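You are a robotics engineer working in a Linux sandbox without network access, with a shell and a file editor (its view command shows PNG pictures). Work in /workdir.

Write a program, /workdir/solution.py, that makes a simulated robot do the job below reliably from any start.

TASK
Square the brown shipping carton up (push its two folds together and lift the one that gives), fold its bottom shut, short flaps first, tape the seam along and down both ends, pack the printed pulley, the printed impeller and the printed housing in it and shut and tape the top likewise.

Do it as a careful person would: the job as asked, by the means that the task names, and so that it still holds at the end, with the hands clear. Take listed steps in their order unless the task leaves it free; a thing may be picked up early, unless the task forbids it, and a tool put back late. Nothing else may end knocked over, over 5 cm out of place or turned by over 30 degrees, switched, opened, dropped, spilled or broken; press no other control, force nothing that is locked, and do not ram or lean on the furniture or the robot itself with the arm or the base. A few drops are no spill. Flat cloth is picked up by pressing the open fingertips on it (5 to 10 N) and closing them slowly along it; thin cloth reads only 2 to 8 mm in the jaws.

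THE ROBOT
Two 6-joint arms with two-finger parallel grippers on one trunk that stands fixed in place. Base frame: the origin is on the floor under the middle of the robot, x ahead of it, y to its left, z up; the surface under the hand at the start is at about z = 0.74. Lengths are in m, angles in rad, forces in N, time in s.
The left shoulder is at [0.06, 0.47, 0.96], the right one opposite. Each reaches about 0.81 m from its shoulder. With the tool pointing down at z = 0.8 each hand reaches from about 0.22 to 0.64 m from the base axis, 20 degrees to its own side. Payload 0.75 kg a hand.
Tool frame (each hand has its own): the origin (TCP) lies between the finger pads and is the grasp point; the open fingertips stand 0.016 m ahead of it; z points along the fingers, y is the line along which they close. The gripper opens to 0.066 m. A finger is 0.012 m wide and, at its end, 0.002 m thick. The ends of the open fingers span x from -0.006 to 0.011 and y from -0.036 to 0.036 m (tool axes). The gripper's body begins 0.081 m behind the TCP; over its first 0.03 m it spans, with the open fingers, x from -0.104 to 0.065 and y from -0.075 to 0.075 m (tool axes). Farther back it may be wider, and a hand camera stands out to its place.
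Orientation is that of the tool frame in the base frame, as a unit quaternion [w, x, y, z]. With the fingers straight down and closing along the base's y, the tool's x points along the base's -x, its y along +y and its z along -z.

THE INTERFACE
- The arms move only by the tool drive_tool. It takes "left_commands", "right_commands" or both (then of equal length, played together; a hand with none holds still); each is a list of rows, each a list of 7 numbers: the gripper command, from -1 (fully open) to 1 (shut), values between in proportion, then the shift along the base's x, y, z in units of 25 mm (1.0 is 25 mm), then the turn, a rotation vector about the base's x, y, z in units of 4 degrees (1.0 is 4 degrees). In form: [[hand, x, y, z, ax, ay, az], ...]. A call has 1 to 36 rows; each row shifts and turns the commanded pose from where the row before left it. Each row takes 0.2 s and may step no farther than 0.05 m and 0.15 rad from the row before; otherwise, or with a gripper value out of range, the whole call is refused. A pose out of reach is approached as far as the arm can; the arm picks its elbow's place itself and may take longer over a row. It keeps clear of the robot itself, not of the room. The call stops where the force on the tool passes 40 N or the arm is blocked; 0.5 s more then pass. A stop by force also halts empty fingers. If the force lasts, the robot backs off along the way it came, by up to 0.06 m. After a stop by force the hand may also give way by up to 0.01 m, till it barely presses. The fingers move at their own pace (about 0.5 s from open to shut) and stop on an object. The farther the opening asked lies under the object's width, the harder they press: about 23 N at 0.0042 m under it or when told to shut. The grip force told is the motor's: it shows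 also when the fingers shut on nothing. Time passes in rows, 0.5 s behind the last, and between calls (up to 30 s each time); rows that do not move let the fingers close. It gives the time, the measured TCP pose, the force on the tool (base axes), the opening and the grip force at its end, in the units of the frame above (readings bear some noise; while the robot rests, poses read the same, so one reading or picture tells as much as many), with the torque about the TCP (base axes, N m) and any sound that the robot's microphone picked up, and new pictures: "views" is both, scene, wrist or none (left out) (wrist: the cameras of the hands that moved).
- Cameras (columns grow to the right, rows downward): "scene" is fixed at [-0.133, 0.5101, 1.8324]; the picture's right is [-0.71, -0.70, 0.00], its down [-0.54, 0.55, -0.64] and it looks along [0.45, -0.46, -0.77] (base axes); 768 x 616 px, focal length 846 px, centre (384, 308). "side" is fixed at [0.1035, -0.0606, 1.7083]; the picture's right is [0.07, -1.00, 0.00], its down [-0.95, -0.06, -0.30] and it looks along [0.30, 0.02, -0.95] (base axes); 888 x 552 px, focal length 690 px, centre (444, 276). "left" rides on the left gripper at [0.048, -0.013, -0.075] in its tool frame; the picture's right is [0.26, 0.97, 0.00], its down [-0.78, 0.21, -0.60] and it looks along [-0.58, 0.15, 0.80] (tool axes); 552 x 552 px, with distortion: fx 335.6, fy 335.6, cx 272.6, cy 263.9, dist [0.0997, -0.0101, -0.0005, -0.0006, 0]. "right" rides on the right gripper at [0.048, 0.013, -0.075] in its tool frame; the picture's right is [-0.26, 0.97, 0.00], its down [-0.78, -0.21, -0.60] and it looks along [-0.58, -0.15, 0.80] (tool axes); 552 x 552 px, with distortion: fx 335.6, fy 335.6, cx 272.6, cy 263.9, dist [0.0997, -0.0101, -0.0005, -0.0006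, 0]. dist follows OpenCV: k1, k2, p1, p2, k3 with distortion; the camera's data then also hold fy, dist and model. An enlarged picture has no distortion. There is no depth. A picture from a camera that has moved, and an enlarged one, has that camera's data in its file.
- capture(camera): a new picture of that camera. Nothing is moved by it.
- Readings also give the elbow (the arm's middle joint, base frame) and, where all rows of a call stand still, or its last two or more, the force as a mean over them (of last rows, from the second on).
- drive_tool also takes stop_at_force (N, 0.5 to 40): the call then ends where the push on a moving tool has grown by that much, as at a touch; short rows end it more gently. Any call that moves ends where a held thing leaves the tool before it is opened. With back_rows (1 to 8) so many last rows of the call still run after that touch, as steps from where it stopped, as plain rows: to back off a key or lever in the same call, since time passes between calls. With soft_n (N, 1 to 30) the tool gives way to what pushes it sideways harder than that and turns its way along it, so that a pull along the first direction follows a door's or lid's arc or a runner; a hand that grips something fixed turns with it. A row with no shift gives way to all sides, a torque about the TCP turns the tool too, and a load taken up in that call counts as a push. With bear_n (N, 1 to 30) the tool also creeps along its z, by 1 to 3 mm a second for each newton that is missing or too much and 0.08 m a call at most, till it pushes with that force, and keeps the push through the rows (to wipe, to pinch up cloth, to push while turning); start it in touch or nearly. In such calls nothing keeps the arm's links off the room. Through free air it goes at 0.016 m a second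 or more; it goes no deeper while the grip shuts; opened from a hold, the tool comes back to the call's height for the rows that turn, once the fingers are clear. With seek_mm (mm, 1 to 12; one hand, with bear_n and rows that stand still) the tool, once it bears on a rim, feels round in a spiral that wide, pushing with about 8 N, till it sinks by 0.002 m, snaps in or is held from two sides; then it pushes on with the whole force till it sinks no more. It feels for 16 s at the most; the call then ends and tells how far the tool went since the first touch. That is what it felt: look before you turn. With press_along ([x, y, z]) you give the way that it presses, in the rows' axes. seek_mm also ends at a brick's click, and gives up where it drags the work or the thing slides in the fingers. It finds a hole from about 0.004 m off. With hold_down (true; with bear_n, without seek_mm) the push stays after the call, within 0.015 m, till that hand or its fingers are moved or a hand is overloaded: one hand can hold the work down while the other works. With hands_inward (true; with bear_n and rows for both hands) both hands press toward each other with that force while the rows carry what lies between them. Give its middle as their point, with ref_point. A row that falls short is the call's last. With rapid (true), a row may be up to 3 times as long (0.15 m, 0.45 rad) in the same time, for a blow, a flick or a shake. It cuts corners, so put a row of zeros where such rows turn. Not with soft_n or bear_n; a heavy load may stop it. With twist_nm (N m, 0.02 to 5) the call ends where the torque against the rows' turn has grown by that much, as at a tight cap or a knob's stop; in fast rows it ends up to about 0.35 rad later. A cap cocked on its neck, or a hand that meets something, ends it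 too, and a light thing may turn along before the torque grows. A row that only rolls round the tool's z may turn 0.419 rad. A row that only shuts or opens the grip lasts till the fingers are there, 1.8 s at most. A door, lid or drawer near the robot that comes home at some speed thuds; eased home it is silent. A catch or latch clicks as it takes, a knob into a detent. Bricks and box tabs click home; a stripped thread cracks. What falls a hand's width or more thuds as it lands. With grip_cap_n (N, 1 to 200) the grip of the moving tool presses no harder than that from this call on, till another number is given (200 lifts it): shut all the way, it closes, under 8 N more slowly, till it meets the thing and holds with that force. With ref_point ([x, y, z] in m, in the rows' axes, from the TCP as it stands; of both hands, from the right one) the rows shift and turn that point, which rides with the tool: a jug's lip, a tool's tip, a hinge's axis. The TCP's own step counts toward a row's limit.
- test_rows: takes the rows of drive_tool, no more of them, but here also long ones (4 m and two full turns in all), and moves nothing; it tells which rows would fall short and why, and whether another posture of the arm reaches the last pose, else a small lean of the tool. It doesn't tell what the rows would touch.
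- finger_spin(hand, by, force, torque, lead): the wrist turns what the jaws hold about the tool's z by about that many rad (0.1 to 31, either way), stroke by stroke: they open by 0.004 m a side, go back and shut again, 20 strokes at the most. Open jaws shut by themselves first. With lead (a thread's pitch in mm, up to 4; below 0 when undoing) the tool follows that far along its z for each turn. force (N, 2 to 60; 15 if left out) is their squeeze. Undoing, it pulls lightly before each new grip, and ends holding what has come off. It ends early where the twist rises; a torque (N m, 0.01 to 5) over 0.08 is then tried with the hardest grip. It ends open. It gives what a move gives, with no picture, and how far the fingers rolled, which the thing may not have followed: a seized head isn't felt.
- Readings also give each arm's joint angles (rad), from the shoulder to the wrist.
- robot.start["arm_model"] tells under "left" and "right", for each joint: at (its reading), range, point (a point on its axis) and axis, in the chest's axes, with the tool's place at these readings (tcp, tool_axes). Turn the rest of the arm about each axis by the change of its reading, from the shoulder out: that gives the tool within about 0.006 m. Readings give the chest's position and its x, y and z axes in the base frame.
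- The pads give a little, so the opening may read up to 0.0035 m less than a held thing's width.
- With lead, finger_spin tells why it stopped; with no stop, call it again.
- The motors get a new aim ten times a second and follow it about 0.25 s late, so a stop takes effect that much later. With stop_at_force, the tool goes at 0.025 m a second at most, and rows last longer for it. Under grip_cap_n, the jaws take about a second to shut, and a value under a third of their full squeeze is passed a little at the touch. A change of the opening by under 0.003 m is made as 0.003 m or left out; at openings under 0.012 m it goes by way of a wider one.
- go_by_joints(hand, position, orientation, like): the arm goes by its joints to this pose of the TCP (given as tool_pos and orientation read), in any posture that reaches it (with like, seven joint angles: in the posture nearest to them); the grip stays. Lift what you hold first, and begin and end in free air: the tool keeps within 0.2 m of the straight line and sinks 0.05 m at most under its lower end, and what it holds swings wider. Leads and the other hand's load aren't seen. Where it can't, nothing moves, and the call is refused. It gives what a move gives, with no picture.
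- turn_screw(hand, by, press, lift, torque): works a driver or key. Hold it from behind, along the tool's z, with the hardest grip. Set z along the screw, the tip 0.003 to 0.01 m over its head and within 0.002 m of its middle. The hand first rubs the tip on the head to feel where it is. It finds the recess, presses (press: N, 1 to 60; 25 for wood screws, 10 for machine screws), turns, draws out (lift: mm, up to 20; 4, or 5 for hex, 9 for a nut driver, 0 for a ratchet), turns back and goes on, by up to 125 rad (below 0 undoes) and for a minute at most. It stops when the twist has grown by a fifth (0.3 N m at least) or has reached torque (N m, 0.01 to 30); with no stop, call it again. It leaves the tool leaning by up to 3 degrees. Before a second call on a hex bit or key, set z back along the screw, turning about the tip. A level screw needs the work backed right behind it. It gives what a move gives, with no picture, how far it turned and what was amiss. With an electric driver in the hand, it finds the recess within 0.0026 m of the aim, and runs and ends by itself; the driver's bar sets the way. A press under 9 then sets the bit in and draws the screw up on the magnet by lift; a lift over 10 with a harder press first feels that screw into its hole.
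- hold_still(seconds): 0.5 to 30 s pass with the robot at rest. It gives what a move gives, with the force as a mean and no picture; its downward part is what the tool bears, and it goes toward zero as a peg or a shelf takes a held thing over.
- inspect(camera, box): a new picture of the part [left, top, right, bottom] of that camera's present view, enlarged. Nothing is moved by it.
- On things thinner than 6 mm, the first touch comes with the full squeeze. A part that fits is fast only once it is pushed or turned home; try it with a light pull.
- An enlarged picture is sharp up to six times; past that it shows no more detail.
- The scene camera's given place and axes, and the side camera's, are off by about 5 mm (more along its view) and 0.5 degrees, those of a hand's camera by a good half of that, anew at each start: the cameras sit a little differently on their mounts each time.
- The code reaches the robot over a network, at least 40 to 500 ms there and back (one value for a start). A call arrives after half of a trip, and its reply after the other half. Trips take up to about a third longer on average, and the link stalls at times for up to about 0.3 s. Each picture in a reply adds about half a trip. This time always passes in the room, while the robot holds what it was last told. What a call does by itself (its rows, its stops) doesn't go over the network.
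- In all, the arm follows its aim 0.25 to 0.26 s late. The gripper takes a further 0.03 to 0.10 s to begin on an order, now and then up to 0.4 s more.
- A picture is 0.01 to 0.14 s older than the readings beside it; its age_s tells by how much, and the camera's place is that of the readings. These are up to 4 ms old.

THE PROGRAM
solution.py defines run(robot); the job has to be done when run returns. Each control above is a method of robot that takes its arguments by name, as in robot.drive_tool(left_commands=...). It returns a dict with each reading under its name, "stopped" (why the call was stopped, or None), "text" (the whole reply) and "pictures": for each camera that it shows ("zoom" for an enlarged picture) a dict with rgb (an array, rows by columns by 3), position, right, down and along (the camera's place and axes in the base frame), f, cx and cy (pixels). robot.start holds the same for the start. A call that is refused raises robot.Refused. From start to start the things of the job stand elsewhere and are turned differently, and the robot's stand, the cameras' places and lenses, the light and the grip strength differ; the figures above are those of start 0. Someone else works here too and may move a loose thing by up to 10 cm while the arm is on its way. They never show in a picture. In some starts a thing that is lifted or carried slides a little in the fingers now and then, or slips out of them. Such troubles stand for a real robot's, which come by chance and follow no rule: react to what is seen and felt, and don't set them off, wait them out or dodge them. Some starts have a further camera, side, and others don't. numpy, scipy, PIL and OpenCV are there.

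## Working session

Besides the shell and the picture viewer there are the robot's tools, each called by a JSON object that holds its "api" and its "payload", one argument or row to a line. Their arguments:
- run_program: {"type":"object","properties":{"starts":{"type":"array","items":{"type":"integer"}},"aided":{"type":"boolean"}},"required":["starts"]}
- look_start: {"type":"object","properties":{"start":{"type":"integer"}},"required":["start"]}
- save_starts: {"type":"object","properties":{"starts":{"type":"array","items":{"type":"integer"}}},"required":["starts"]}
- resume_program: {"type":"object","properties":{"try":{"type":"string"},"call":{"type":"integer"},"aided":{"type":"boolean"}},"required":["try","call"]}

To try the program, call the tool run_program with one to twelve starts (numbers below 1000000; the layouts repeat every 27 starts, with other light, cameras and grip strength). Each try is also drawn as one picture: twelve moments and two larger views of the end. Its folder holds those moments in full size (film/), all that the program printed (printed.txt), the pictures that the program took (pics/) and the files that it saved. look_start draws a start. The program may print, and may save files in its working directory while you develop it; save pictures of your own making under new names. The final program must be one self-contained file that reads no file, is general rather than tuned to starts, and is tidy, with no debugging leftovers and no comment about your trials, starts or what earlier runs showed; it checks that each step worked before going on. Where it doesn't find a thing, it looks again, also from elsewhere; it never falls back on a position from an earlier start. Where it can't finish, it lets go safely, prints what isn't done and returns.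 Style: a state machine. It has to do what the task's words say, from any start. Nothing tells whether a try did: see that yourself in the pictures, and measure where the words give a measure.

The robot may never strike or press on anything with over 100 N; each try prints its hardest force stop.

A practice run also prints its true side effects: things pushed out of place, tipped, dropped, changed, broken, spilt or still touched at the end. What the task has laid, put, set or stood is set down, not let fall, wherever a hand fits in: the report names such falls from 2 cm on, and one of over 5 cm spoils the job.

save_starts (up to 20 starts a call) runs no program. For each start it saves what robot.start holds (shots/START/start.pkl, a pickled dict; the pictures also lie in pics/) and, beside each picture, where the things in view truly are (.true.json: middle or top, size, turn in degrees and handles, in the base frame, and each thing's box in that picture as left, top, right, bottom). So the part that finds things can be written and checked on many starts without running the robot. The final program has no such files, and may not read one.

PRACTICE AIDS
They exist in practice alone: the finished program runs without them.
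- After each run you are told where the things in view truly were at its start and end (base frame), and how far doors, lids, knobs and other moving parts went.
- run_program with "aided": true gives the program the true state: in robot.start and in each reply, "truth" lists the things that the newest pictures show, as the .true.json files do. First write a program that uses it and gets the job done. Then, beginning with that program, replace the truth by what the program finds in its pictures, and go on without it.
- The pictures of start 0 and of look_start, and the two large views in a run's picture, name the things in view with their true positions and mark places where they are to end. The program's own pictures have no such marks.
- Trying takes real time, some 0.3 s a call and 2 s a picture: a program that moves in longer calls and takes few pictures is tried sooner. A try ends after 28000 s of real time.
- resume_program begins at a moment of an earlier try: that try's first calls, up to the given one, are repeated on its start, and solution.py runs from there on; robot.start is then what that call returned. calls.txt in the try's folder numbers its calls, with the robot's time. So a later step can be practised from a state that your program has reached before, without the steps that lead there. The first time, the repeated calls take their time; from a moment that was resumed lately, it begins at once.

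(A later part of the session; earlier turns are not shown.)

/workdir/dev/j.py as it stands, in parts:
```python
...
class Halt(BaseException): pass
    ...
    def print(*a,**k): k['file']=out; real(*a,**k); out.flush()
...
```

```bash
cd /workdir && sed -n 755,1045p src/70_job.py
```

```text
        if min(seen.upper(LONG_WALLS)) < SHUT_ANGLE:
            raise Trouble("the long flaps are not held shut")
        return "take_gun"

    def hold_shut(self):
        """Sets the left hand's fingers astride the seam of flaps that a first length of tape holds down."""
        arms = self.arms
        astride = self.carton.seam() @ tip_at(vec(-0.03, 0.019, 0), leaning(heading(rad(-10)), 55), (0.006, 0.019, 0))
        arms.grip["left"] = opening(0.036)
        self.alone("left", arms.above("left", astride, 0.1))
        self.confirm_carton()
        arms.move({"left": astride + EZ * 0.035})
        arms.settle(["left"])
        arms.move({"left": astride}, step=0.008, push={"left": -EZ * 8})
        arms.press({"left": -EZ * 16})
        return "take_gun"

    # ---- the tape

    @staticmethod
    def gun_arc(gun, shares):
        """The hand lifts the handle while the roller stays on the table, so that the gun swings in the fingers."""
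        grip = gun @ gun_hold(90, -0.048, 0.025)
        lifts = [gun.R @ vec(1 - math.cos(0.6 * t), 0, math.sin(0.6 * t)) * 0.2 for t in shares]
        return [grip.about(grip.p, gun.R @ -EY * rad(16 * t)) + lift for t, lift in zip(shares, lifts)]

    def within_wrist(self, gun):
        """The gun's pose, turned about the grip just so far that the wrist can follow."""
        for angle in sorted(range(-16, 17), key=abs):
            turned = gun.about(gun @ gun_hold(90).p, EZ * rad(angle))
            path = self.gun_arc(turned, (0, 0.5, 1))
            if self.arms.ease("right", [path[0] + EZ * 0.07, *path, path[-1] + EZ * 0.05]) > 0.06:
                return turned
        raise Trouble("the tape gun is out of reach")

    def seek_gun(self, first=0):
        """Looks for the gun where it was, from two sides, and then all over its half of the table."""
        for choice in range(first, first + 2):
            found = find_gun(self.peer("right", self.gun.p, choice), around(self.gun.p, 0.18 + 0.12 * (choice > first)))
            if found:
                break
        else:
            found = find_gun(self.sweep(["right"], first)) or find_gun(self.sweep(["right"], first + 3))
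        if found is None:
            raise Trouble("the tape gun is not seen")
        self.gun = found

    def grip_gun(self):
        """Looks for the gun, and shuts the fingers on its handle with the hand's camera toward the roll."""
        arms = self.arms
        for choice in range(4):
            self.seek_gun(choice)
            gun = self.within_wrist(self.gun)
            grip, = self.gun_arc(gun, [0])
            arms.descend({"right": grip + EZ * 0.07}, 0.06)
            if handle_is_at(self.pictures(["right"]), self.gun):
                break
            arms.rise(["right"], 0.06)
        else:
            raise Trouble("the tape gun keeps moving")
        arms.grip["right"] = opening(0.05)
        arms.move({"right": grip + EZ * 0.04})
        arms.settle(["right"])
        arms.move({"right": grip}, step=0.015)
        self.held["right"] = "gun"
        arms.set_grip({"right": SHUT})
        self.check_hold("right")
        return gun

    def seat(self, hold):
        """Notes the hand's pose in the gun's axes, and with it where the gun weighs and where its roller is."""
        self.hold = hold
        self.arms.load["right"] = GUN_WEIGHT, hold.inverse() @ GUN_MIDDLE
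        self.arms.contact["right"] = hold.inverse() @ ROLLER

    def see_roller(self):
        """The left hand's camera tells where the seam runs, and how far the gun has swung in the fingers."""
        arms, (view,) = self.arms, self.pictures(["left"], False)
        self.seam = find_seam(view, self.seam)
        offset = roller_offset(view, Pose(arms.pose("right") @ arms.contact["right"], self.seam.R))
        self.seat(self.hold.about(self.hold.p, -EY * offset / norm(ROLLER - self.hold.p)))

    def gun_tool(self, along, up, lean, push=(0, 0, 0), aside=0.0):
        """The hand's pose for the roller so far along the seam and above it, while the roller pushes with that force.

        The gun leans toward the robot by so many degrees, or by more where the arm is too short.
        """
        for extra in range(0, 21, 2):
            R = turn(-EY * rad(lean + extra)) @ np.column_stack([-EZ, EX, -EY])
            torque = np.cross(R @ (ROLLER - self.hold.p), push)
            torque += np.cross(R @ (GUN_MIDDLE - self.hold.p), EZ * GUN_WEIGHT)
            twist = (torque[1] - np.clip(torque[1], -GRIP_FIRM, GRIP_FIRM)) / GRIP_STIFFNESS
            gun = Pose(vec(along, self.aside + aside, up) + self.drift - R @ ROLLER, R)
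            pose = self.seam @ gun @ self.hold @ Pose(np.zeros(3), turn(EZ * twist))
            if self.arms.ease("right", [pose]) > -0.02:
                return pose
        raise Trouble("the seam is out of reach")

    def take_gun(self):
        """Lifts the gun so that it swings into its seat, and brings it to the far end of the seam."""
        arms, left_at = self.arms, self.gun
        gun = self.grip_gun()
        if self.gun.apart(left_at)[0] > 0.02:  # someone has given it a new place
            self.home = self.gun
        self.seat(SEATED)
        arms.follow({"right": self.gun_arc(gun, np.linspace(0.2, 1, 5))}, step=0.016, grip_cap_n=11)
        arms.shift({"right": EZ * 0.05}, step=0.02, rest=3, grip_cap_n=200)
        self.check_hold("right")
        self.seam, self.aside, self.drift = self.carton.seam(), ASIDE, np.zeros(3)
        arms.swing({"right": GUN_ALOFT})
        arms.swing({"right": self.gun_tool(0.09, 0.03, 17, aside=-0.22)})
        arms.follow({"right": [self.gun_tool(0.135, 0.025, 26, aside=aside) for aside in (-0.12, 0)]})
        self.check_hold("right")
        self.see_roller()
        arms.follow({"right": [self.gun_tool(0.135, 0.025, 26), self.gun_tool(AT_WALL + 0.018, -0.02, 22)]})
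        return "tape_far_wall"

    def lead_roller(self, points, step=0.012):
        """Leads the roller through points (along, up, lean, push along, push up), and counts the rips of the tape.

        The left hand pushes against it, and tells how the carton moves. Where the roller bears down, its aim follows
        the carton's give; where it does not push, its aim is put right.
        """
        arms, pushes = self.arms, [vec(point[3], 0, point[4]) for point in points]
        holding, down = arms.pose("left").p, arms.push["left"] * EZ
        path = [self.gun_tool(*point[:3], push) for point, push in zip(points, pushes)]
        arms.follow({"right": path, "left": [arms.goal("left")]}, step=step, twist=0.08,
                    pushes={"right": [self.seam.R @ push for push in pushes],
                            "left": [down - 0.6 * self.seam.R @ level(push) for push in pushes]})
        self.check_hold("right")
        self.seam += level(arms.pose("left").p - holding)
        off = (arms.pose("right") @ arms.contact["right"] - arms.goal("right") @ arms.contact["right"]) @ self.seam.R
        free = np.abs(pushes[-1]) < 2
        self.drift = np.clip(np.where(free, 0.4 * self.drift - 0.6 * off, (self.drift + 0.6 * off) * EZ), -0.015, 0.015)
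        if arms.heard("rip"):
            time.sleep(0.6)  # rips that follow each other within a second are heard as one
        return arms.heard("rip") and not arms.heard("snap")

    def tape_wall(self, side, strokes, asides):
        """Rolls over an end wall in the strokes that strokes(reach) gives, until each draws enough tape.

        A stroke is its first and last height and lean, and the number of rips that it has to make. Each push turns the
        gun a little in the fingers; when the last stroke draws no tape at all, the roller tries the next of the asides.
        """
        wall, clear, asides = side * AT_WALL, side * (AT_WALL + 0.012), iter(asides)
        for push, reach in ((3.7, 0), (3.7, 0.004), (4.3, 0.004), (4.3, 0.008), (5, 0.008)):
            enough, rips = True, 0
            for first, last, least in strokes(reach):
                points = np.linspace(first, last, len(stations(first[0], last[0], 0.008)))
                self.lead_roller([(clear, *first, 0, 0)])
                rips = sum(self.lead_roller([(wall, *point, -push * side, 0)], 0.007) for point in points)
                enough &= rips >= least
                self.lead_roller([(wall, *last, 0, 0), (clear, *last, 0, 0)])
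            if enough:
                return
            self.aside += -0.003 * side if rips else next(asides, 0)
        raise Trouble("the tape does not take on the end wall")

    def tape_far_wall(self):
        self.tape_wall(1, lambda reach: [((-0.039 - reach, 9), (-0.005 + reach / 2, 14), 3)], (0, 0.009, -0.02, 0.03))
        self.lead_roller([(AT_WALL + 0.01, 0.026, 24, 0, 0)])
        return "tape_seam"

    def tape_seam(self):
        """Rolls toward the robot; once the first length holds the flaps, the left hand moves over to the rim."""
        self.lead_roller([(0.103, 0.026, 18, 0, 0)])
        self.aside = ASIDE
        self.see_roller()
        self.lead_roller([(0.103, 0.022, 18, 0, 0)])
        rips = self.lead_roller([(0.102, ROLLER_RADIUS, 16, 0, -force) for force in (0, 7)], 0.007)
        for along in np.linspace(0.102, -0.1, 17):
            if self.drift[2] < -0.01:
                raise Trouble("the roller has left the top of the carton")
            if 0.045 < along < 0.055:
                self.hold_rim()
            rips += self.lead_roller([(along, ROLLER_RADIUS, np.interp(along, [0.06, 0.1], [8, 16]), -1.5, -7)], 0.013)
        if rips < 11:
            raise Trouble("the tape does not take on the seam")
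        self.lead_roller([(-0.1, ROLLER_RADIUS, 10, 0, 0)])
        self.drift = np.zeros(3)
        self.lead_roller([(-0.104, 0.024, 10, 0, 0), (-AT_WALL - 0.018, 0.022, 30, 0, 0)])
        return "tape_near_wall"

    def hold_rim(self):
        arms = self.arms
        rim = self.seam @ tip_at(vec(0, 0.062, 0.001), leaning(-EY, 45), (0.006, 0, 0))
        arms.press({"left": np.zeros(3)})
        arms.shift({"left": vec(-0.01, 0.02, 0.03)})
        arms.grip["left"] = OPEN
        arms.move({"left": rim + vec(0, 0.01, 0.025)})
        arms.move({"left": rim}, step=0.012)
        arms.bear_down({"left": 20})

    def tape_near_wall(self):
        def strokes(reach):
            return [((-0.02, NEAR_LEAN), (-0.002 + reach / 2, NEAR_LEAN), 1),
                    ((-0.016, NEAR_LEAN), (-0.041 - reach, NEAR_LEAN), 2)]

        self.aside = NEAR_ASIDE
        self.tape_wall(-1, strokes, (0.01, 0.011, -0.032, 0.045))
        return "cut"

    def cut(self):
        """Tilts the gun until its teeth part the tape."""
        arms, parted = self.arms, False
        for lean, push in zip(range(48, 19, -4), np.linspace(3, 6, 8)):
            teeth = (TEETH - ROLLER) @ vec(math.sin(rad(lean)), math.cos(rad(lean)), 0)
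            self.lead_roller([(-AT_WALL - max(teeth - ROLLER_RADIUS, 0), -0.035, lean, push, 0)])
            parted |= arms.heard("snap")
            if arms.heard("snap") and not arms.heard("rip"):
                break
        if not parted:
            raise Trouble("the tape does not part")
        self.expected = self.carton.but(taped=self.taped + (self.end,))
        arms.press({"right": np.zeros(3)})
        arms.shift({"right": self.seam.R @ vec(-0.02, 0, 0.01)}, step=0.01)
        arms.shift({"right": EZ * 0.09}, step=0.025)
        arms.press({"left": np.zeros(3)})
        arms.shift({"left": vec(0, 0.04, 0.08)})
        self.withdraw(["left"])
        arms.shift({"right": vec(0.08, -0.15, 0)})
        return "return_gun"

    def return_gun(self):
        """Lays the gun back where it lay: roller first, then the handle swings down."""
        arms, path = self.arms, self.gun_arc(self.within_wrist(self.home), np.linspace(0.96, 0, 6))
        if arms.goal("right").p[1] > -0.33:
            arms.swing({"right": GUN_ALOFT})
        arms.descend({"right": path[0] + EZ * 0.015}, 0.075, step=0.02)
        self.lower_gun(path)

    def lower_gun(self, path, **options):
        arms = self.arms
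        self.check_hold("right")
        arms.load["right"] = 1.5, np.zeros(3)
        arms.follow({"right": path}, step=0.012, **options)
        arms.unload("right")
        self.release("right", 0.05)
        self.gun = self.home
        arms.rise(["right"], 0.12, grip_cap_n=200)
        self.seek_gun()

    def fetch_gun(self):
        """Takes a gun that lies amiss by the end of its handle, and lifts it until it hangs in the fingers."""
        def path(grip):
            high = Pose(vec(0.42, np.clip(end[1], -0.6, -0.35), TABLE + HANG + 0.045), axes(-EZ, y=level(grip.R[:, 1])))
            lift = [(grip + EZ * 0.04).toward(high, t) for t in np.linspace(0, 1, 5)]
            return [grip - grip.R[:, 2] * 0.05, grip, *lift]

        def choices(skew):
            grips = (Pose(end, axes(slanted(heading(rad(azimuth)), dip), y=turn(EZ * rad(skew)) @ self.gun.R[:, 1]))
                     for dip in (90, 78, 66, 54) for azimuth in range(0, 360, 30))
            return [grip for grip in grips if abs(grip.R[2, 1]) < 0.45 and
                    (grip @ HAND_BODY)[:, 2].min() > TABLE - 0.006 and arms.ease("right", path(grip)) > 0.02]

        self.seek_gun(self.visits["fetch_gun", len(self.taped)] - 1)
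        arms, end = self.arms, self.gun @ HANGING.p + EZ * 0.002
        heights = stamp(self.heights("gun"), [self.gun @ TAPE_ROLL, self.gun @ GUN_FRAME])
        grip = roomiest(arms, "right", next(filter(None, map(choices, (0, 10, -10, 20, -20))), []), heights)
        if grip is None:
            raise Trouble("the tape gun is out of reach")
        hover, grip, *lift = path(grip)
        arms.grip["right"] = opening(0.056)
        arms.descend({"right": hover}, 0.07)
        arms.settle(["right"])
        arms.move({"right": grip}, step=0.012)
        self.held["right"] = "gun"
        arms.set_grip({"right": SHUT})
        self.check_hold("right")
        self.seat(HANGING)
        arms.follow({"right": lift}, step=0.02, rest=3, grip_cap_n=9)
        arms.set_grip({"right": SHUT}, grip_cap_n=200)
        return "lay_gun"

    def lay_gun(self):
        """Tips the hanging gun toward its plate, sets its nose on the table and lowers the handle."""
        def tool(lean):
            back = HANG * (1 - math.sin(rad(lean))) - np.interp(lean, [50, 84], [0.06, 0])
            R = axes(slanted(ahead, np.interp(lean, [25, 70], [52, 85])), y=self.home.R[:, 1])
            return Pose(level(self.home @ HANGING.p) + ahead * back + EZ * (TABLE + HANG * math.cos(rad(lean))), R)

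        ahead = self.home.R[:, 0]
        self.arms.descend({"right": tool(15) + EZ * 0.015}, 0.03, step=0.01)
        self.lower_gun([tool(lean) for lean in np.linspace(15, 84, 12)], grip_cap_n=9)


def run(robot):
    Job(robot).run()
```

```bash
cd /workdir && cat runs/083_start406/printed.txt; sed -n 285,345p runs/083_start406/calls.txt | cut -c1-220; ls runs/083_start406/pics | tail -60 | tr '\n' ' '
```

```text
return_gun: stopped in row 17 (right hand): the held thing left the tool; the commanded pose is now the measured one
seek: the tape gun is not seen
seek: the tape gun is not seen
seek: the tape gun is not seen
seek: the tape gun is not seen
seek: the tape gun is not seen
seek: the tape gun is not seen
seek: the tape gun is not seen
seek: the tape gun is not seen
seek: the tape gun is not seen
Stuck at seek. Not done: taping the bottom, packing the pulley, packing the impeller, packing the housing, taping the top.
285 453.3 s drive_tool
286 454.2 s drive_tool
287 455.7 s drive_tool
288 457.2 s drive_tool
289 458.2 s drive_tool
290 459.7 s drive_tool
291 461.0 s drive_tool
292 462.4 s drive_tool
293 464.0 s drive_tool
294 465.1 s drive_tool
295 468.4 s drive_tool
296 469.9 s drive_tool
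297 472.5 s drive_tool
298 476.9 s drive_tool
299 477.8 s drive_tool
300 478.9 s drive_tool
301 480.1 s drive_tool
302 481.0 s drive_tool
303 481.9 s go_by_joints
304 482.9 s drive_tool
305 484.0 s drive_tool
306 484.8 s drive_tool
307 485.7 s go_by_joints
308 487.4 s drive_tool
309 487.5 s capture
310 487.8 s capture
311 488.0 s capture
312 496.4 s drive_tool
313 496.5 s capture
314 496.8 s capture
315 497.0 s capture
316 505.0 s drive_tool
317 505.1 s capture
318 507.0 s drive_tool
319 507.1 s capture
320 509.1 s drive_tool
321 509.3 s capture
322 512.5 s drive_tool
323 512.6 s capture
324 512.9 s capture
325 513.1 s capture
326 523.8 s drive_tool
327 524.0 s capture
328 527.2 s drive_tool
329 527.3 s capture
330 529.4 s drive_tool
331 529.6 s capture
332 532.0 s drive_tool
333 532.1 s capture
334 532.4 s capture
335 532.6 s capture
336 540.6 s drive_tool
337 541.7 s drive_tool
338 542.9 s drive_tool
339 543.8 s drive_tool
340 544.7 s go_by_joints
341 545.8 s drive_tool
342 546.8 s drive_tool
343 547.7 s drive_tool
344 548.5 s go_by_joints
345 551.7 s drive_tool
603_right.json 603_right.png 605_right.json 605_right.png 607_right.json 607_right.png 609_right.json 609_right.png 610_scene.json 610_scene.png 611_side.json 611_side.png 613_right.json 613_right.png 615_right.json 615_right.png 617_right.json 617_right.png 619_right.json 619_right.png 620_scene.json 620_scene.png 621_side.json 621_side.png 632_right.json 632_right.png 633_scene.json 633_scene.png 634_side.json 634_side.png 636_right.json 636_right.png 637_scene.json 637_scene.png 638_side.json 638_side.png 640_right.json 640_right.png 642_right.json 642_right.png 644_right.json 644_right.png 646_right.json 646_right.png 647_scene.json 647_scene.png 648_side.json 648_side.png 650_right.json 650_right.png 652_right.json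 652_right.png 654_right.json 654_right.png 656_right.json 656_right.png 657_scene.json 657_scene.png 658_side.json 658_side.png 
```

```bash
cd /workdir && cat dev/lib.py | head -80; cat dev/x_drop.py; cat dev/mk.sh; cat dev/j.py | head -80; python -c "
from PIL import Image
import glob
fs=['309_right','310_scene','311_side','313_right','319_right','327_right']
fs=sorted(glob.glob('runs/083_start406/pics/3[0-9][0-9]_*.png'))
print(fs[:40])
"
```

```text
import pickle,sys,glob,json,os
for f in sorted(glob.glob('/workdir/src/*.py')): exec(open(f).read())
from PIL import Image
np.set_printoptions(precision=3,suppress=True,linewidth=190)
exec(open('/workdir/dev/j.py').read().split("for _n,_r in")[0])
def load(f): return thaw(pickle.load(open(f,'rb')))
def loadck(f): n,name,J=pickle.load(open(f,'rb')); return thaw(J)
def rundir(r):
    return sorted(glob.glob('/workdir/runs/%s*'%r))[-1]
def crop(v,at,r,size,lines=(),img=None):
    c=v.pixel(at); R=r*v.focal[0]/norm(at-v.pose.p); k=size/2/R; M=np.array([[k,0,size/2-k*c[0]],[0,k,size/2-k*c[1]]])
    im=cv2.warpAffine(v.rgb if img is None else img,M,(size,size))
    for ls,col in lines:
        for q in ls:
            px=v.pixel(q)
            if px.min()>-5000: cv2.polylines(im,[((px*k+M[:,2])*8).round().astype(np.int32)],True,col,1,cv2.LINE_AA,3)
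    return im
def whole(v,size,lines=()):
    k=size/max(v.size); im=np.zeros((size,size,3),np.uint8); a=cv2.resize(v.rgb,None,fx=k,fy=k,interpolation=cv2.INTER_AREA); im[:a.shape[0],:a.shape[1]]=a[:size,:size]
    for ls,col in lines:
        for q in ls:
            px=v.pixel(q)
            if px.min()>-5000: cv2.polylines(im,[(px*k*8).round().astype(np.int32)],True,col,1,cv2.LINE_AA,3)
    return im
def sheet(rows,out='/tmp/o.png'):
    w=max(len(r) for r in rows); Image.fromarray(np.vstack([np.hstack(r+[np.zeros_like(r[0])]*(w-len(r))) for r in rows])).save(out)
def rings(solids): return [s[k:k+20] for s in solids if len(s)==40 for k in(0,20)]+[s[list(i)] for s in solids if len(s)==8 for i in((0,2,6,4),(1,3,7,5))]
MAG,CYAN=(255,0,255),(0,255,255)
def picview(run,n,ck=None):
    """the View taken by call n of a run"""
    d=rundir(run); J=loadck([f for f in sorted(glob.glob(d+'/ck_*.pkl')) if int(os.path.basename(f)[3:6])<=n][-1]); A=J.arms
    A.reading=[l for l in pickle.load(open(d+'/log.pkl','rb')) if l['n']<n][-1]['r']
    caps=[int(l.split()[0]) for l in open(d+'/calls.txt') if 'capture' in l]; f=sorted(glob.glob(d+'/pics/*[ted].json'))[caps.index(n)-len(caps)]; p=json.load(open(f)); p['rgb']=np.array(Image.open(glob.glob(f[:-5]+'.[pj][np]g')[0]).convert('RGB'))
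    return View(f[:-5].split('_')[-1],p,A,J.edge).correct(A,J.mounts)
FIX=False; MAXT=20; ROLL=0
DROPS=[(0,0),(-1.2,0),(-.6,.05)]
def tg(J,tag):
    n=J.robot.n+1; J.robot.capture(camera='scene'); J.robot.capture(camera='side'); t=TR.get('blue tape gun'); print('   ',tag,'#%d'%n,t and t['call']>=n and {k:t[k] for k in('centre','yaw','tilt','foot_top_z','handles')},J.arms.pose('right').p,'g%.1f'%(J.arms.gap('right')*1e3))
def finish(self):
    if not DROPS: return 'done'
    yaw,dz=DROPS.pop(0); self.visits.clear()
    arms=self.arms; gun=self.grip_gun(); self.seat(SEATED)
    arms.follow({"right": self.gun_arc(gun, np.linspace(0.2, 1, 5))}, step=0.016, grip_cap_n=11)
    arms.shift({"right": EZ * 0.05}, step=0.02, rest=3, grip_cap_n=200)
    arms.swing({'right':GUN_ALOFT.about(GUN_ALOFT.p,-EZ*yaw)-EZ*dz}); arms.set_grip({'right':opening(.03)}); raise Trouble('dev drop')
Job.finish=finish
def lay_gun(self,f=Job.lay_gun): tg(self,'hanging'); return f(self)
Job.lay_gun=lay_gun
def lower_gun(self,path,f=Job.lower_gun,**k):
    if self.state=='lay_gun':
        tg(self,'tipped'); self.arms.load['right']=1.5,np.zeros(3)
        for a,b in((0,2),(2,5),(5,8)): self.arms.follow({'right':path[a:b]},step=.012,**k); tg(self,'arc %d'%b); print('      miss',self.arms.miss('right'),self.arms.reading['right_ft_force'])
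        path=path[8:]
    return f(self,path,**k)
Job.lower_gun=lower_gun
#!/bin/bash
# usage: dev/mk.sh [-r checkpoint.pkl] files...
cd /workdir; R=""
if [ "$1" = "-r" ]; then R=$2; shift 2; fi
cat "$@" > solution.py
if [ -n "$R" ]; then python - "$R" >> solution.py <<'P'
import sys,zlib,base64
print("\nRESUME=%r"%base64.b64encode(zlib.compress(open(sys.argv[1],'rb').read())).decode())
P
fi
python -m py_compile solution.py


# ---- dev harness
deg=math.degrees
import pickle,time,os,base64,zlib,traceback,sys
np.set_printoptions(precision=3,suppress=True,linewidth=190)
ROLL=True; TR={}; LOG=[]; RESUME=None; FIX=True; STOP=None; MAXT=6; DUMP=True; VERB=(); TRACE=(); TRACE_ROWS=4; TRACE_CAM='side'
TRACE_IF=lambda J: any(norm(p)>.1 for p in J.arms.push.values())
class Proxy:
    def __init__(s,robot,n=0): s._r=robot; s.n=n; s.start=robot.start; s.Refused=robot.Refused; s.job=None
    def __getattr__(s,k):
        f=getattr(s._r,k)
        def g(**a):
            s.n+=1; r=f(**a); J=s.job
            for t in r.get('truth') or (): t['call']=s.n; TR[t['name'].replace('brown shipping ','').replace('printed ','')]=t
            if k!='capture' and J is not None:
                A=J.arms; A.reading=r
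                LOG.append(dict(n=s.n,state=J.state,line=[f.lineno for f in traceback.extract_stack() if f.name not in('g','run','play','follow','move','<module>','wrapped')][-3:],aim=dict(A.aim),zero=dict(A.zero),push=dict(A.push),r={x:y for x,y in r.items() if x not in('pictures','truth')}))
                if J.state in VERB: show(J,'   ')
                if J.state in TRACE and k=='drive_tool' and TRACE_IF(J):
                    n=s.n; s.capture(camera=TRACE_CAM); T=truth_carton(s.n,J.true); J.true=T or J.true
                    print('  #%d'%n,*['%s%s m%s P%s'%(h[0],((A.pose(h)@A.contact[h])*1e3).round().astype(int),((A.pose(h)@A.contact[h]-A.goal(h)@A.contact[h])*1e3).round().astype(int),A.push[h].round().astype(int)) for h in HANDS],cs(T),gs(s.n),r.get('heard') or '')
            return r
        return g
def freeze(o):
    if isinstance(o,Proxy): return {'__cls__':'Proxy'}
    if isinstance(o,Counter): return {'__cls__':'Counter','v':dict(o)}
    if isinstance(o,dict): return {k:freeze(v) for k,v in o.items() if k not in('pictures','truth') and not callable(v)}
    if isinstance(o,(list,tuple)): return type(o)(freeze(v) for v in o)
    if type(o).__name__=='View': return {'__cls__':'View','name':o.name,'png':cv2.imencode('.png',o.rgb)[1],'focal':o.focal,'centre':o.centre,'size':o.size,'pose':freeze(o.pose),'joints':o.joints,'layers':{},'edge':o.edge,'ignored':o.ignored}
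    if type(o).__name__ in globals() and hasattr(o,'__dict__'): return {'__cls__':type(o).__name__,**freeze(o.__dict__)}
    return o
def thaw(o,robot=None):
    if isinstance(o,dict):
        if o.get('__cls__')=='Proxy': return robot
        if o.get('__cls__')=='Counter': return Counter(o['v'])
        if '__cls__' in o:
            c=globals()[o['__cls__']]; x=c.__new__(c); x.__dict__.update({k:thaw(v,robot) for k,v in o.items() if k!='__cls__'})
            if c is View: x.rgb=cv2.imdecode(x.png,1); x.ignored=x.__dict__.get('ignored') or x.robot
            return x
        return {k:thaw(v,robot) for k,v in o.items()}
    if isinstance(o,(list,tuple)): return type(o)(thaw(v,robot) for v in o)
    return o
def show(J,tag='',hands=HANDS):
    a=J.arms
    print(tag,'#%d'%J.robot.n,*['%s p%s miss%s g%.0f'%(h[0],np.round(a.pose(h).p*1e3).astype(int),np.round(a.miss(h)*1e3).astype(int),a.gap(h)*1e3) for h in hands],a.reading['stopped'] or '',a.reading.get('heard') or '')
def truth_carton(since,old=None,TR=TR):
    C=Carton(TOP,(0,0),0,old.square if old else 90,old.flaps if old else None); C.pose=Pose(np.zeros(3),np.eye(3)); pts={}
    for k,t in TR.items():
        w=k.split()
        if w[0]!='carton' or t['call']<since or 'centre' not in t: continue
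        if len(w)==1: pts[0]=t['centre']
        elif w[1] not in WALLS: continue
        elif w[2]=='wall': pts[3*WALLS.index(w[1])]=t['centre']; C.square=180-t['now'] if w[1]=='back' else t['now']
        else: pts[3*WALLS.index(w[1])+(1 if w[2]=='top' else 2)]=t['centre']; C.flaps[w[1],TOP if w[2]=='top' else BOTTOM]=t['now']
    if len(pts)<3: return None
    Q=C.panels(); a=np.array([Q[k].mean(0) for k in pts]); b=np.array([pts[k] for k in pts])
    if np.linalg.svd(a-a.mean(0))[1][1]<.01: return None
    R=Rotation.align_vectors(b-b.mean(0),a-a.mean(0))[0].as_matrix(); C.pose=Pose(b.mean(0)-R@a.mean(0),R)
    D=C.moved(Pose(np.zeros(3),np.eye(3))); D.tilt=deg(D.pose.apart(C.pose)[1]); D.lift=C.pose.p[2]-D.pose.p[2]
    return D
def cs(C):
    if C is None: return 'None'
    return '%s(%.0f,%.0f) y%.0f sq%.0f'%({1:'TOP',-1:'BOT'}.get(C.rest,C.rest),*(C.pose.p[:2]*1e3),deg(C.yaw),C.square)+('' if C.rest in WALLS else ' f%s'%[round(x) for x in C.upper(WALLS)])+(' TILT%.0f'%C.tilt if getattr(C,'tilt',0)>3 else '')
def gs(n):
    t=TR.get('blue tape gun')
    if not t or t['call']<n or not 45<t['tilt']<135: return ''
    h=np.array(t['handles'][0]); d=t['centre']-h; l=math.atan2(d[0],-d[2])-rad(11.25); u=vec(math.sin(l),0,-math.cos(l)); v=vec(math.cos(l),0,math.sin(l))
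    p=(h+.235*u-.0325*v+EY*d[1]*2.5)*1e3
    return 'GUN l%.0f t%d y%d [%.0f %.0f %.0f] g%.1f'%(deg(l),t['tilt'],t['yaw'],p[0],p[1],t['foot_top_z'][0]*1e3,spy.job.arms.gap('right')*1e3)
def cdiff(a,b):
    """Largest distance of a panel corner to the nearest true one."""
    A,B=a.panels().reshape(-1,3),b.panels().reshape(-1,3); return np.linalg.norm(A[:,None]-B,axis=-1).min(1).max()
def dump(J,kind,**d):
    if DUMP: pickle.dump(freeze(dict(state=J.state,views=J.seen,TR=dict(TR),n=J.robot.n,since=J.since,hands={h:J.arms.pose(h) for h in HANDS},**d)),open('%s_%03d.pkl'%(kind,J.robot.n),'wb'))
def tpart(J,name):
    t=TR.get(name); return t and t['call']>=J.since and t
def spy(name,report):
    f=globals()[name]
    def g(views,*a,**k):
['runs/083_start406/pics/336_right.png', 'runs/083_start406/pics/337_scene.png', 'runs/083_start406/pics/338_side.png', 'runs/083_start406/pics/340_right.png', 'runs/083_start406/pics/341_scene.png', 'runs/083_start406/pics/342_side.png', 'runs/083_start406/pics/344_right.png', 'runs/083_start406/pics/346_right.png', 'runs/083_start406/pics/348_right.png', 'runs/083_start406/pics/350_right.png', 'runs/083_start406/pics/351_scene.png', 'runs/083_start406/pics/352_side.png', 'runs/083_start406/pics/354_right.png', 'runs/083_start406/pics/356_right.png', 'runs/083_start406/pics/358_right.png', 'runs/083_start406/pics/360_right.png', 'runs/083_start406/pics/361_scene.png', 'runs/083_start406/pics/362_side.png', 'runs/083_start406/pics/373_right.png', 'runs/083_start406/pics/374_scene.png', 'runs/083_start406/pics/375_side.png', 'runs/083_start406/pics/377_right.png', 'runs/083_start406/pics/378_scene.png', 'runs/083_start406/pics/379_side.png', 'runs/083_start406/pics/381_right.png', 'runs/083_start406/pics/383_right.png', 'runs/083_start406/pics/385_right.png',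 'runs/083_start406/pics/387_right.png', 'runs/083_start406/pics/388_scene.png', 'runs/083_start406/pics/389_side.png', 'runs/083_start406/pics/391_right.png', 'runs/083_start406/pics/393_right.png', 'runs/083_start406/pics/395_right.png', 'runs/083_start406/pics/397_right.png', 'runs/083_start406/pics/398_scene.png', 'runs/083_start406/pics/399_side.png']
```

```bash
cd /workdir && python -c "
from PIL import Image
fs=['336_right','337_scene','338_side','340_right','348_right','356_right']
W=Image.new('RGB',(1800,1200))
for i,f in enumerate(fs):
    im=Image.open('runs/083_start406/pics/%s.png'%f).convert('RGB'); im.thumbnail((600,600)); W.paste(im,(600*(i%3),600*(i//3)))
W.save('/tmp/o.png')
"; sed -n 80,140p dev/j.py; cat dev/x.py; sed -n 262,300p runs/083_start406/calls.txt | tr '\n' ';'; ls runs/083_start406
```

```text
    def g(views,*a,**k):
        if spy.depth: return f(views,*a,**k)
        spy.depth+=1; t=time.process_time()
        try: r=f(views,*a,**k)
        finally: spy.depth-=1
        spy.job.seen=views; spy.job.cpu+=time.process_time()-t
        return report(spy.job,r,*a,**k)
    globals()[name]=g
spy.depth=0
def r_carton(kind):
    def rep(J,r,*a,**k):
        C=r[1] if isinstance(r,tuple) else r; T=truth_carton(J.since,J.true); J.true=T or J.true
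        d=cdiff(C,T) if C and T else 0; bad=T is not None and (C is None or d>.025)
        if kind!='follow' or bad or d>.012: print('    %s #%d'%(kind,J.robot.n),cs(C),'| true',cs(T),'d%.0f'%(d*1e3),'MISSEEN' if bad else '')
        dump(J,'c'+kind,args=a,result=C,true=T)
        if bad and FIX: return (0,T) if isinstance(r,tuple) else T
        return r
    return rep
def r_part(J,r,name,*a):
    t=tpart(J,name); d=r and t and (r[0].p[:2]-t['centre'][:2])*1e3; y=r and t and name=='housing' and deg(wrap(bearing(r[0].R[:,0])-rad(t['yaw']),math.pi))
    bad=bool(t and (r is None or norm(d)>10 or abs(y)>10 or r[1]!=(name!='housing')))
    if J.state!='choose' or bad: print('    %s #%d'%(name,J.robot.n),r and (r[0].p[:2]*1e3).round(),'err',None if d is None or d is False else np.round(d),y and round(y),t and t['tilt'] or '',('MISSEEN',t['centre']) if bad else '')
    if J.state!='choose': dump(J,'p'+name,args=a,result=r)
    return r
def r_gun(J,r,*a):
    t=tpart(J,'blue tape gun'); print('    gun #%d'%J.robot.n,r and ((r.p[:2]*1e3).round(),round(deg(bearing(r.R[:,0])),1)),'| true',t and (t['centre'],t['yaw'],t['tilt'])); dump(J,'gun',args=a,result=r)
    return r
def r_hold(J,r,*a):
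    print('    hold #%d dip %.1f'%(J.robot.n,deg(math.asin(-r.R[2,2]))),(r.p*1e3).round(1)); dump(J,'hold',args=a,result=r); return r
for _n,_r in dict(find_carton=r_carton('find'),find_flat_carton=r_carton('flat'),follow_carton=r_carton('follow'),fit_carton=r_carton('fit'),find_part=r_part,find_gun=r_gun).items(): spy(_n,_r)
def look_tape(J):
    J.withdraw(); J.pictures(); C=truth_carton(J.since,J.true) or J.carton; A=J.arms; rows=[]
    yaw=wrap(C.yaw,math.pi); S=placed(*C.pose.p[:2],yaw,C.pose.p[2]+.053)
    for side in (1,-1):
        t=S@vec(side*.1135,0,-.035); best=[]
        for h,az,dip,d in itertools.product(HANDS,(-50,-25,0,25,50),(30,45,60),(.18,.24)):
            P=peering(h,t,90+90*side+az,dip,d)
            if A.ease(h,[P])>.05 and clearance(J.heights(),P@HAND_BODY)>.02: best.append((math.cos(rad(az))*math.cos(rad(dip)),h,P))
        if not best: continue
        _,h,P=max(best,key=lambda b:b[0]); A.swing({h:P},rest=2); v=J.pictures([h],False)[0]; J.withdraw([h])
        y,z=np.meshgrid(np.linspace(-.08,.08,480)*side,np.linspace(.01,-.11,360)); im=v.sample(v.rgb,S@np.stack([0*y+side*.1135,y,z],-1))
        im=np.clip(im*(140/max(im[60:300].mean(),10)),0,255).astype(np.uint8)
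        for k in range(0,11): im[30+30*k,:12+12*(k%5==0)]=255
        rows.append(im)
    v=J.pictures(())[-1]; x,y=np.meshgrid(np.linspace(-.13,.13,480),np.linspace(.0975,-.0975,360)); rows.append(v.sample(v.rgb,S@np.stack([x,y,0*x],-1)))
    cv2.imwrite('tape_%d.png'%J.robot.n,np.hstack(rows)[...,::-1])
def gun_true(t):
    h=np.array(t['handles'][0]); d=t['centre']-h; l=math.atan2(d[0],-d[2])-rad(11.25); u=vec(math.sin(l),0,-math.cos(l)); v=vec(math.cos(l),0,math.sin(l))
    u[1]=u[0]*math.tan(rad(t['yaw'])) if abs(u[0])>.05 else d[1]*10
    if l>.5: v[1]=(math.cos(rad(t['tilt']))+u[1]*v[0])/u[0]
    R=axes(np.cross(u,v),x=u); return Pose(h-R@vec(-.093,-.0185,.029),R),l
def roller_true(J,hands=(),p=None):
    r=J.robot; n=r.n+1; r.capture(camera=J.fixed[-1]); J.seen=Job.pictures(J,hands,False); T=truth_carton(n,J.true) or J.true; J.true=T; t=TR.get('blue tape gun')
    if not t or t['call']<n or T is None: return None
    g,l=gun_true(t); S=placed(*T.pose.p[:2],wrap(T.yaw,math.pi),T.pose.p[2]+.053)
    dump(J,'w',gun=dict(t),true=T,seam=J.seam,hold=J.hold,point=p,gap=J.arms.gap('right'))
    return np.round(S.inverse()@(g@ROLLER)*1e3).astype(int),round(deg(l))
def spy_roller(f=roller_offset,g=find_seam):
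    global roller_offset,find_seam
    def roller_offset(v,p): r=f(v,p); print('       roller offset %.1f'%(r*1e3)); return r
    def find_seam(v,s): r=g(v,s); print('       seam shift %.1f yaw %.1f'%((r.p-s.p)[1]*1e3,deg(bearing(r.R[:,0])-bearing(s.R[:,0])))); return r
FIX=False; MAXT=10; ROLL=0
def STOP(J,name):
    return name!='choose' and J.visits[name,len(J.taped)]>6
262 419.6 s drive_tool;263 421.3 s drive_tool;264 422.8 s drive_tool;265 423.9 s drive_tool;266 425.4 s drive_tool;267 426.9 s drive_tool;268 428.3 s drive_tool;269 429.2 s drive_tool;270 430.6 s drive_tool;271 432.1 s drive_tool;272 433.2 s drive_tool;273 434.7 s drive_tool;274 437.5 s drive_tool;275 440.2 s drive_tool;276 441.5 s drive_tool;277 443.1 s drive_tool;278 444.0 s drive_tool;279 444.9 s drive_tool;280 446.9 s drive_tool;281 448.0 s drive_tool;282 449.1 s drive_tool;283 450.6 s drive_tool;284 451.6 s drive_tool;285 453.3 s drive_tool;286 454.2 s drive_tool;287 455.7 s drive_tool;288 457.2 s drive_tool;289 458.2 s drive_tool;290 459.7 s drive_tool;291 461.0 s drive_tool;292 462.4 s drive_tool;293 464.0 s drive_tool;294 465.1 s drive_tool;295 468.4 s drive_tool;296 469.9 s drive_tool;297 472.5 s drive_tool;298 476.9 s drive_tool;299 477.8 s drive_tool;300 478.9 s drive_tool;calls.txt
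film
film.png
pics
printed.txt
solution.py
```

View /tmp/o.png

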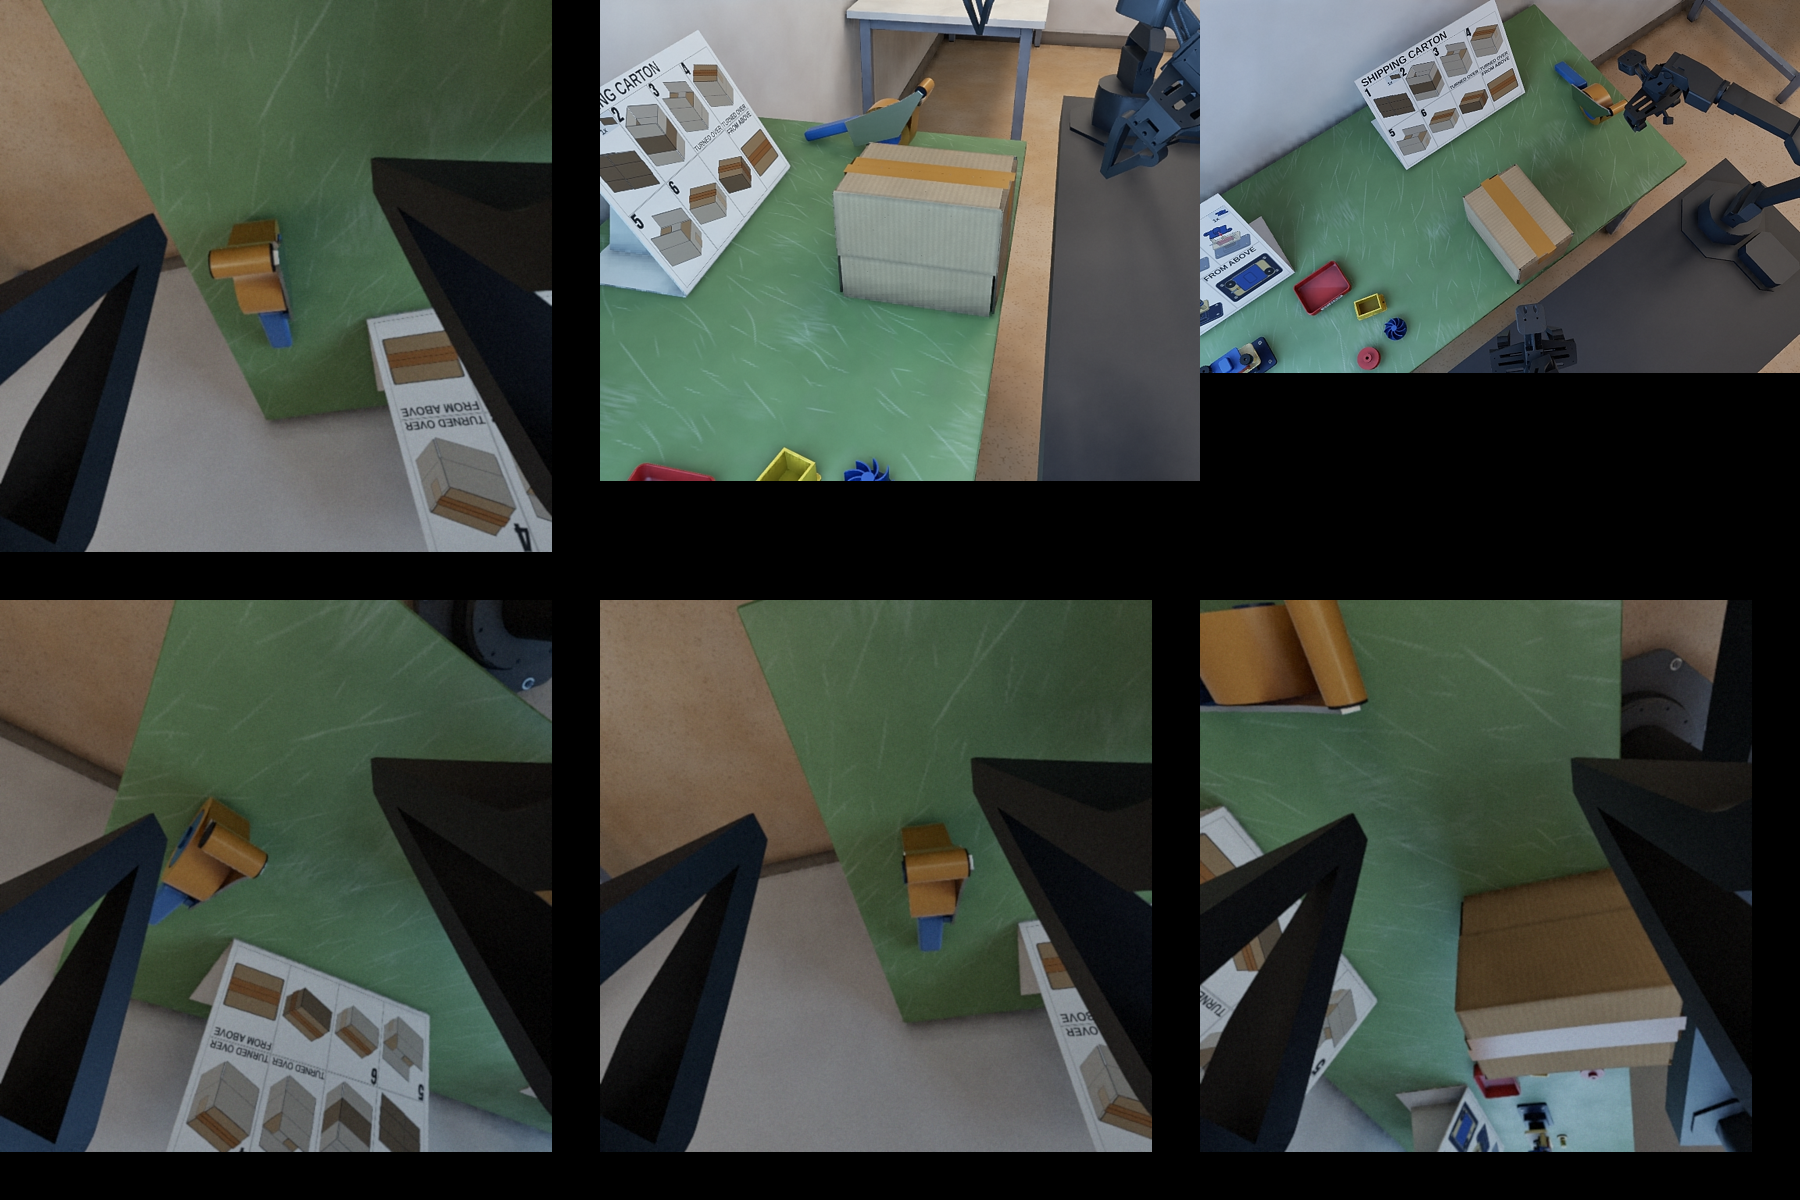

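```bash
cd /workdir && cat src/60_ground.py; grep -n "def \|^[A-Z_, ]* =" src/20_arms.py | head -90; sed -n 140,200p dev/j.py; cat dev/ed.py
```

```text
# ------------------------------------------------------------------ ground

HAND_BODY = np.concatenate(hand_solids(0.066))
STAND_EDGE, STAND_TOP = 0.165, 0.85  # the robot's own platform
BARE = np.where(WORKTOP.xy[..., 0] < STAND_EDGE, STAND_TOP, TABLE)
GRIP_HEIGHT = 0.022  # of the grasp point over a part's underside


def stamp(heights, solids):
    """A height map with these solids standing on it."""
    heights = heights.copy()
    for solid in solids:
        mask = np.zeros(heights.shape, np.uint8)
        cv2.fillConvexPoly(mask, cv2.convexHull(np.stack(WORKTOP.index(solid)[::-1], -1).astype(np.int32)), 1)
        heights[mask > 0] = np.maximum(heights[mask > 0], solid[:, 2].max())
    return heights


def clearance(heights, points):
    """How far, up to 6 cm, the points stay from all that stands on a height map."""
    near = (heights > TABLE) & (np.linalg.norm(WORKTOP.xy - points[:, :2].mean(0), axis=-1) < 0.3)
    near &= heights > points[:, 2].min() - 0.06
    aside = cdist(points[:, :2], WORKTOP.xy[near])
    return float(np.hypot(aside, np.maximum(points[:, 2:] - heights[near], 0)).min(initial=0.06))


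def bare_table(views, z=TABLE):
    """The places of the worktop's map that the views, laid over each other at that height, show as table."""
    green = sum(view.sample(view.mask("table"), WORKTOP.at(z)) > 0.9 for view in views)
    seen = green > 0.22 * sum(view.sample(np.ones_like(view.mask("table")), WORKTOP.at(z)) for view in views)
    return cv2.morphologyEx(seen.astype(np.uint8), cv2.MORPH_CLOSE, box_kernel(3)) > 0


def table_edge(views):
    x, y = WORKTOP.xy[:, 0, 0], WORKTOP.xy[0, :, 1]
    gap = bare_table(views)[:, np.abs(y) < 0.55].mean(1) < 0.3
    return float(x[gap & (x < 0.35)].max(initial=STAND_EDGE)) + WORKTOP.cell


class Ground:
    """The heights of what stands on the table and is no part of the job, and the depth of the free room."""

    def __init__(self, views, edge, known):
        x, y = np.moveaxis(WORKTOP.xy, -1, 0)
        table = bare_table(views)
        job = cv2.dilate((stamp(np.zeros(x.shape), known) > 0).astype(np.uint8), box_kernel(9)) > 0
        end = y[0, np.argmax(table.mean(0) > 0.1)]
        taken = ~table & ~job & (x > max(edge, 0.25) + 0.03) & (y > end + 0.03)
        taken = cv2.morphologyEx(taken.astype(np.uint8), cv2.MORPH_OPEN, box_kernel(3)) > 0
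        behind = np.maximum.accumulate(taken, axis=0)
        slope = behind * 0.03 + 1.5 * WORKTOP.cell * np.cumsum(behind, axis=0)
        self.heights = np.maximum(TABLE + np.where(bare_table(views, TABLE + 0.05), 0.04 * taken, slope), BARE)
        self.depth = float(x[taken & (y > -0.12) & (y < 0.12)].min(initial=0.72))


def grips(arms, hand, part, any_line, dips, skew=0):
    """The poses in which a hand can take a part that stands so, or set it down so."""
    angles = range(0, 360, 15) if any_line else {skew, -skew, 180 + skew, 180 - skew}
    poses = (Pose(part.p + EZ * GRIP_HEIGHT, leaning(part.R @ heading(rad(angle)), dip))
             for dip in dips for angle in angles)
    return [pose for pose in poses if arms.ease(hand, [pose + EZ * 0.09, pose]) > 0.03]


def roomiest(arms, hand, poses, heights):
    """Of some poses the one with room for the hand, an easy posture and steep fingers; or None."""
    def worth(pose):
        room = min(clearance(heights, pose @ HAND_BODY), 0.02)
        return 100 * room + 2 * min(arms.ease(hand, [pose]), 0.2) - pose.R[2, 2] - 0.05 * abs(inverse(hand, pose)[5])

    return max(poses, key=worth, default=None)


3:OPEN, SHUT = -1.0, 1.0
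4:ROW_SHIFT, ROW_TURN, ROWS = 0.045, 0.14, 36
5:DRAG = np.radians([0.2, 0.65, 0.6, 0.2, 0.25, 0.3])  # how far friction keeps each joint behind its command
6:STIFFNESS = vec(70, 280, 260, 22, 65, 13)  # of the joints, N m a rad
7:ARCHES = [vec(out, up, 0, 0, 0, 0) for out, up in  # of the waist and the shoulder
9:SAG = 9.0  # the arm hangs under its command as if this force pulled at the wrist
12:def opening(width):
17:def torques(hand, q, push, contact, weight, centre):
19:    def work(q):
30:    def __init__(self, robot, crowding):
40:    def unload(self, hand):
44:    def restart(self, hand):
49:    def give(self, hand):
52:    def command(self, hand):
56:    def advance(self, hand, q, push):
63:    def anchor(self, hand, q):
74:    def check(self, hands):
81:    def heard(self, sound):
84:    def set_errors(self, hand, zero, stand):
88:    def told_pose(self, hand):
92:    def told_joints(self, hand):
95:    def joints(self, hand):
98:    def pose(self, hand):
101:    def goal(self, hand):
104:    def miss(self, hand):
108:    def gap(self, hand):
111:    def limits(self, hand):
115:    def posture(self, hand, pose):
120:    def solve(self, hand, pose):
126:    def ease(self, hand, path):
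134:    def above(self, hand, pose, height):
139:    def play(self, tracks, push=None, rest=0, **options):
159:    def follow(self, paths, step=ROW_SHIFT, twist=ROW_TURN, pushes=None, **options):
181:    def move(self, goals, **options):
184:    def shift(self, shifts, **options):
187:    def route(self, hand, goal, beside):
200:    def swing(self, goals, **options):
214:    def descend(self, goals, height, **options):
219:    def rise(self, hands, height, **options):
222:    def press(self, push, rows=4, **options):
226:    def bear_down(self, forces, rounds=6):
237:    def set_grip(self, grips, **options):
241:    def settle(self, hands, within=0.0015, tries=3):
    def find_seam(v,s): r=g(v,s); print('       seam shift %.1f yaw %.1f'%((r.p-s.p)[1]*1e3,deg(bearing(r.R[:,0])-bearing(s.R[:,0])))); return r
spy_roller()
class Halt(BaseException): pass
STATES='calibrate survey choose clear lay square_up roll turn fold_short spread pack fold_long hold_shut take_gun tape_far_wall tape_seam tape_near_wall cut return_gun seek fetch_gun lay_gun finish'.split()
def run(robot):
    global print
    import builtins; real=builtins.print; out=open('log.txt','w')
    def print(*a,**k): k['file']=out; real(*a,**k); out.flush()
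    robot=Proxy(robot); first='calibrate'; J=Job(robot); J.true=None; J.since=0; J.cpu=0; J.state=None
    if RESUME:
        robot.n,first,old=pickle.loads(zlib.decompress(base64.b64decode(RESUME))); old=thaw(old,robot); J.arms.__dict__.update(old.__dict__.pop('arms').__dict__); J.__dict__.update(old.__dict__); J.visits['trouble']=0; J.__dict__.setdefault('astray',set()); J.edge=J.edge or J.ground.edge
    robot.job=spy.job=J; J.seen=None
    def play(*a,f=J.arms.play,**k):
        global ROWS
        ROWS=TRACE_ROWS if J.state in TRACE and (k.get('push') or TRACE_IF(J)) else 36
        return f(*a,**k)
    J.arms.play=play
    def pictures(*a,f=J.pictures):
        if J.state!='survey': J.since=robot.n+1
        return f(*a)
    J.pictures=pictures
    marks=[]
    def lead(points,*a,f=J.lead_roller,**k):
        r=f(points,*a,**k); p=points[-1]; on=abs(p[3])+abs(p[4])>2; H=str(J.arms.reading.get('heard'))
        if on:
            t=roller_true(J,p=p) if ROLL and (not marks or len(marks)%3==0) and J.state!='cut' else None
            marks.append(('%.0f'%(p[0 if J.state=='tape_seam' else 2 if J.state=='cut' else 1]*(1 if J.state=='cut' else 1e3))+'(%d,%d,%d)'%(*t[0],) if t else '.')+'r'*('rip' in H)+'S'*('snap' in H))
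        elif ROLL>1: t=roller_true(J,HANDS if p[0]>0 and p[1]>0 else ['right'],p); t and marks and marks.append('free(%d,%d,%d)'%(*t[0],))
        if marks and (not on or 'snap' in H): print('      ',J.state,' '.join(marks)); marks.clear()
        return r
    J.lead_roller=lead
    for name in STATES:
        def wrapped(f=getattr(J,name),name=name):
            J.state=name; J.seen=None
            if name!='calibrate':
                J.visits[name,len(J.taped)]-=1; pickle.dump((robot.n,name,freeze(J)),open('ck_%03d_%s.pkl'%(robot.n,name),'wb')); J.visits[name,len(J.taped)]+=1
            if name!='choose': print('>%s #%d t=%.0f'%(name,robot.n,J.arms.reading['clock']))
            if STOP and STOP(J,name) or J.visits['trouble']>=MAXT: raise Halt()
            return f()
        setattr(J,name,wrapped)
    try: J.run(first)
    except Halt: print('HALT')
    except Exception: traceback.print_exc(file=out); real('CRASH')
    print('END #%d t=%.0f cpu=%.0f mem=%d'%(robot.n,J.arms.reading['clock'],J.cpu,__import__('resource').getrusage(0).ru_maxrss/1e3))
    pickle.dump(LOG,open('log.pkl','wb')); real('END',J.state,'#%d t=%.0f troubles'%(robot.n,J.arms.reading['clock']),J.visits['trouble'])
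G,A,K,C,S,R,J=['/workdir/src/%s.py'%x for x in('10_geo','20_arms','30_cams','40_carton','50_sight','60_ground','70_job')]
def sub(f,a,b,n=1):
    s=open(f).read(); assert s.count(a)>=1,('missing',f,a); assert n==0 or s.count(a)==n,(f,a,s.count(a)); open(f,'w').write(s.replace(a,b))
def span(f,a,b,new):
    s=open(f).read(); i=s.index(a); j=s.index(b,i) if b else len(s); open(f,'w').write(s[:i]+new+s[j:])
```

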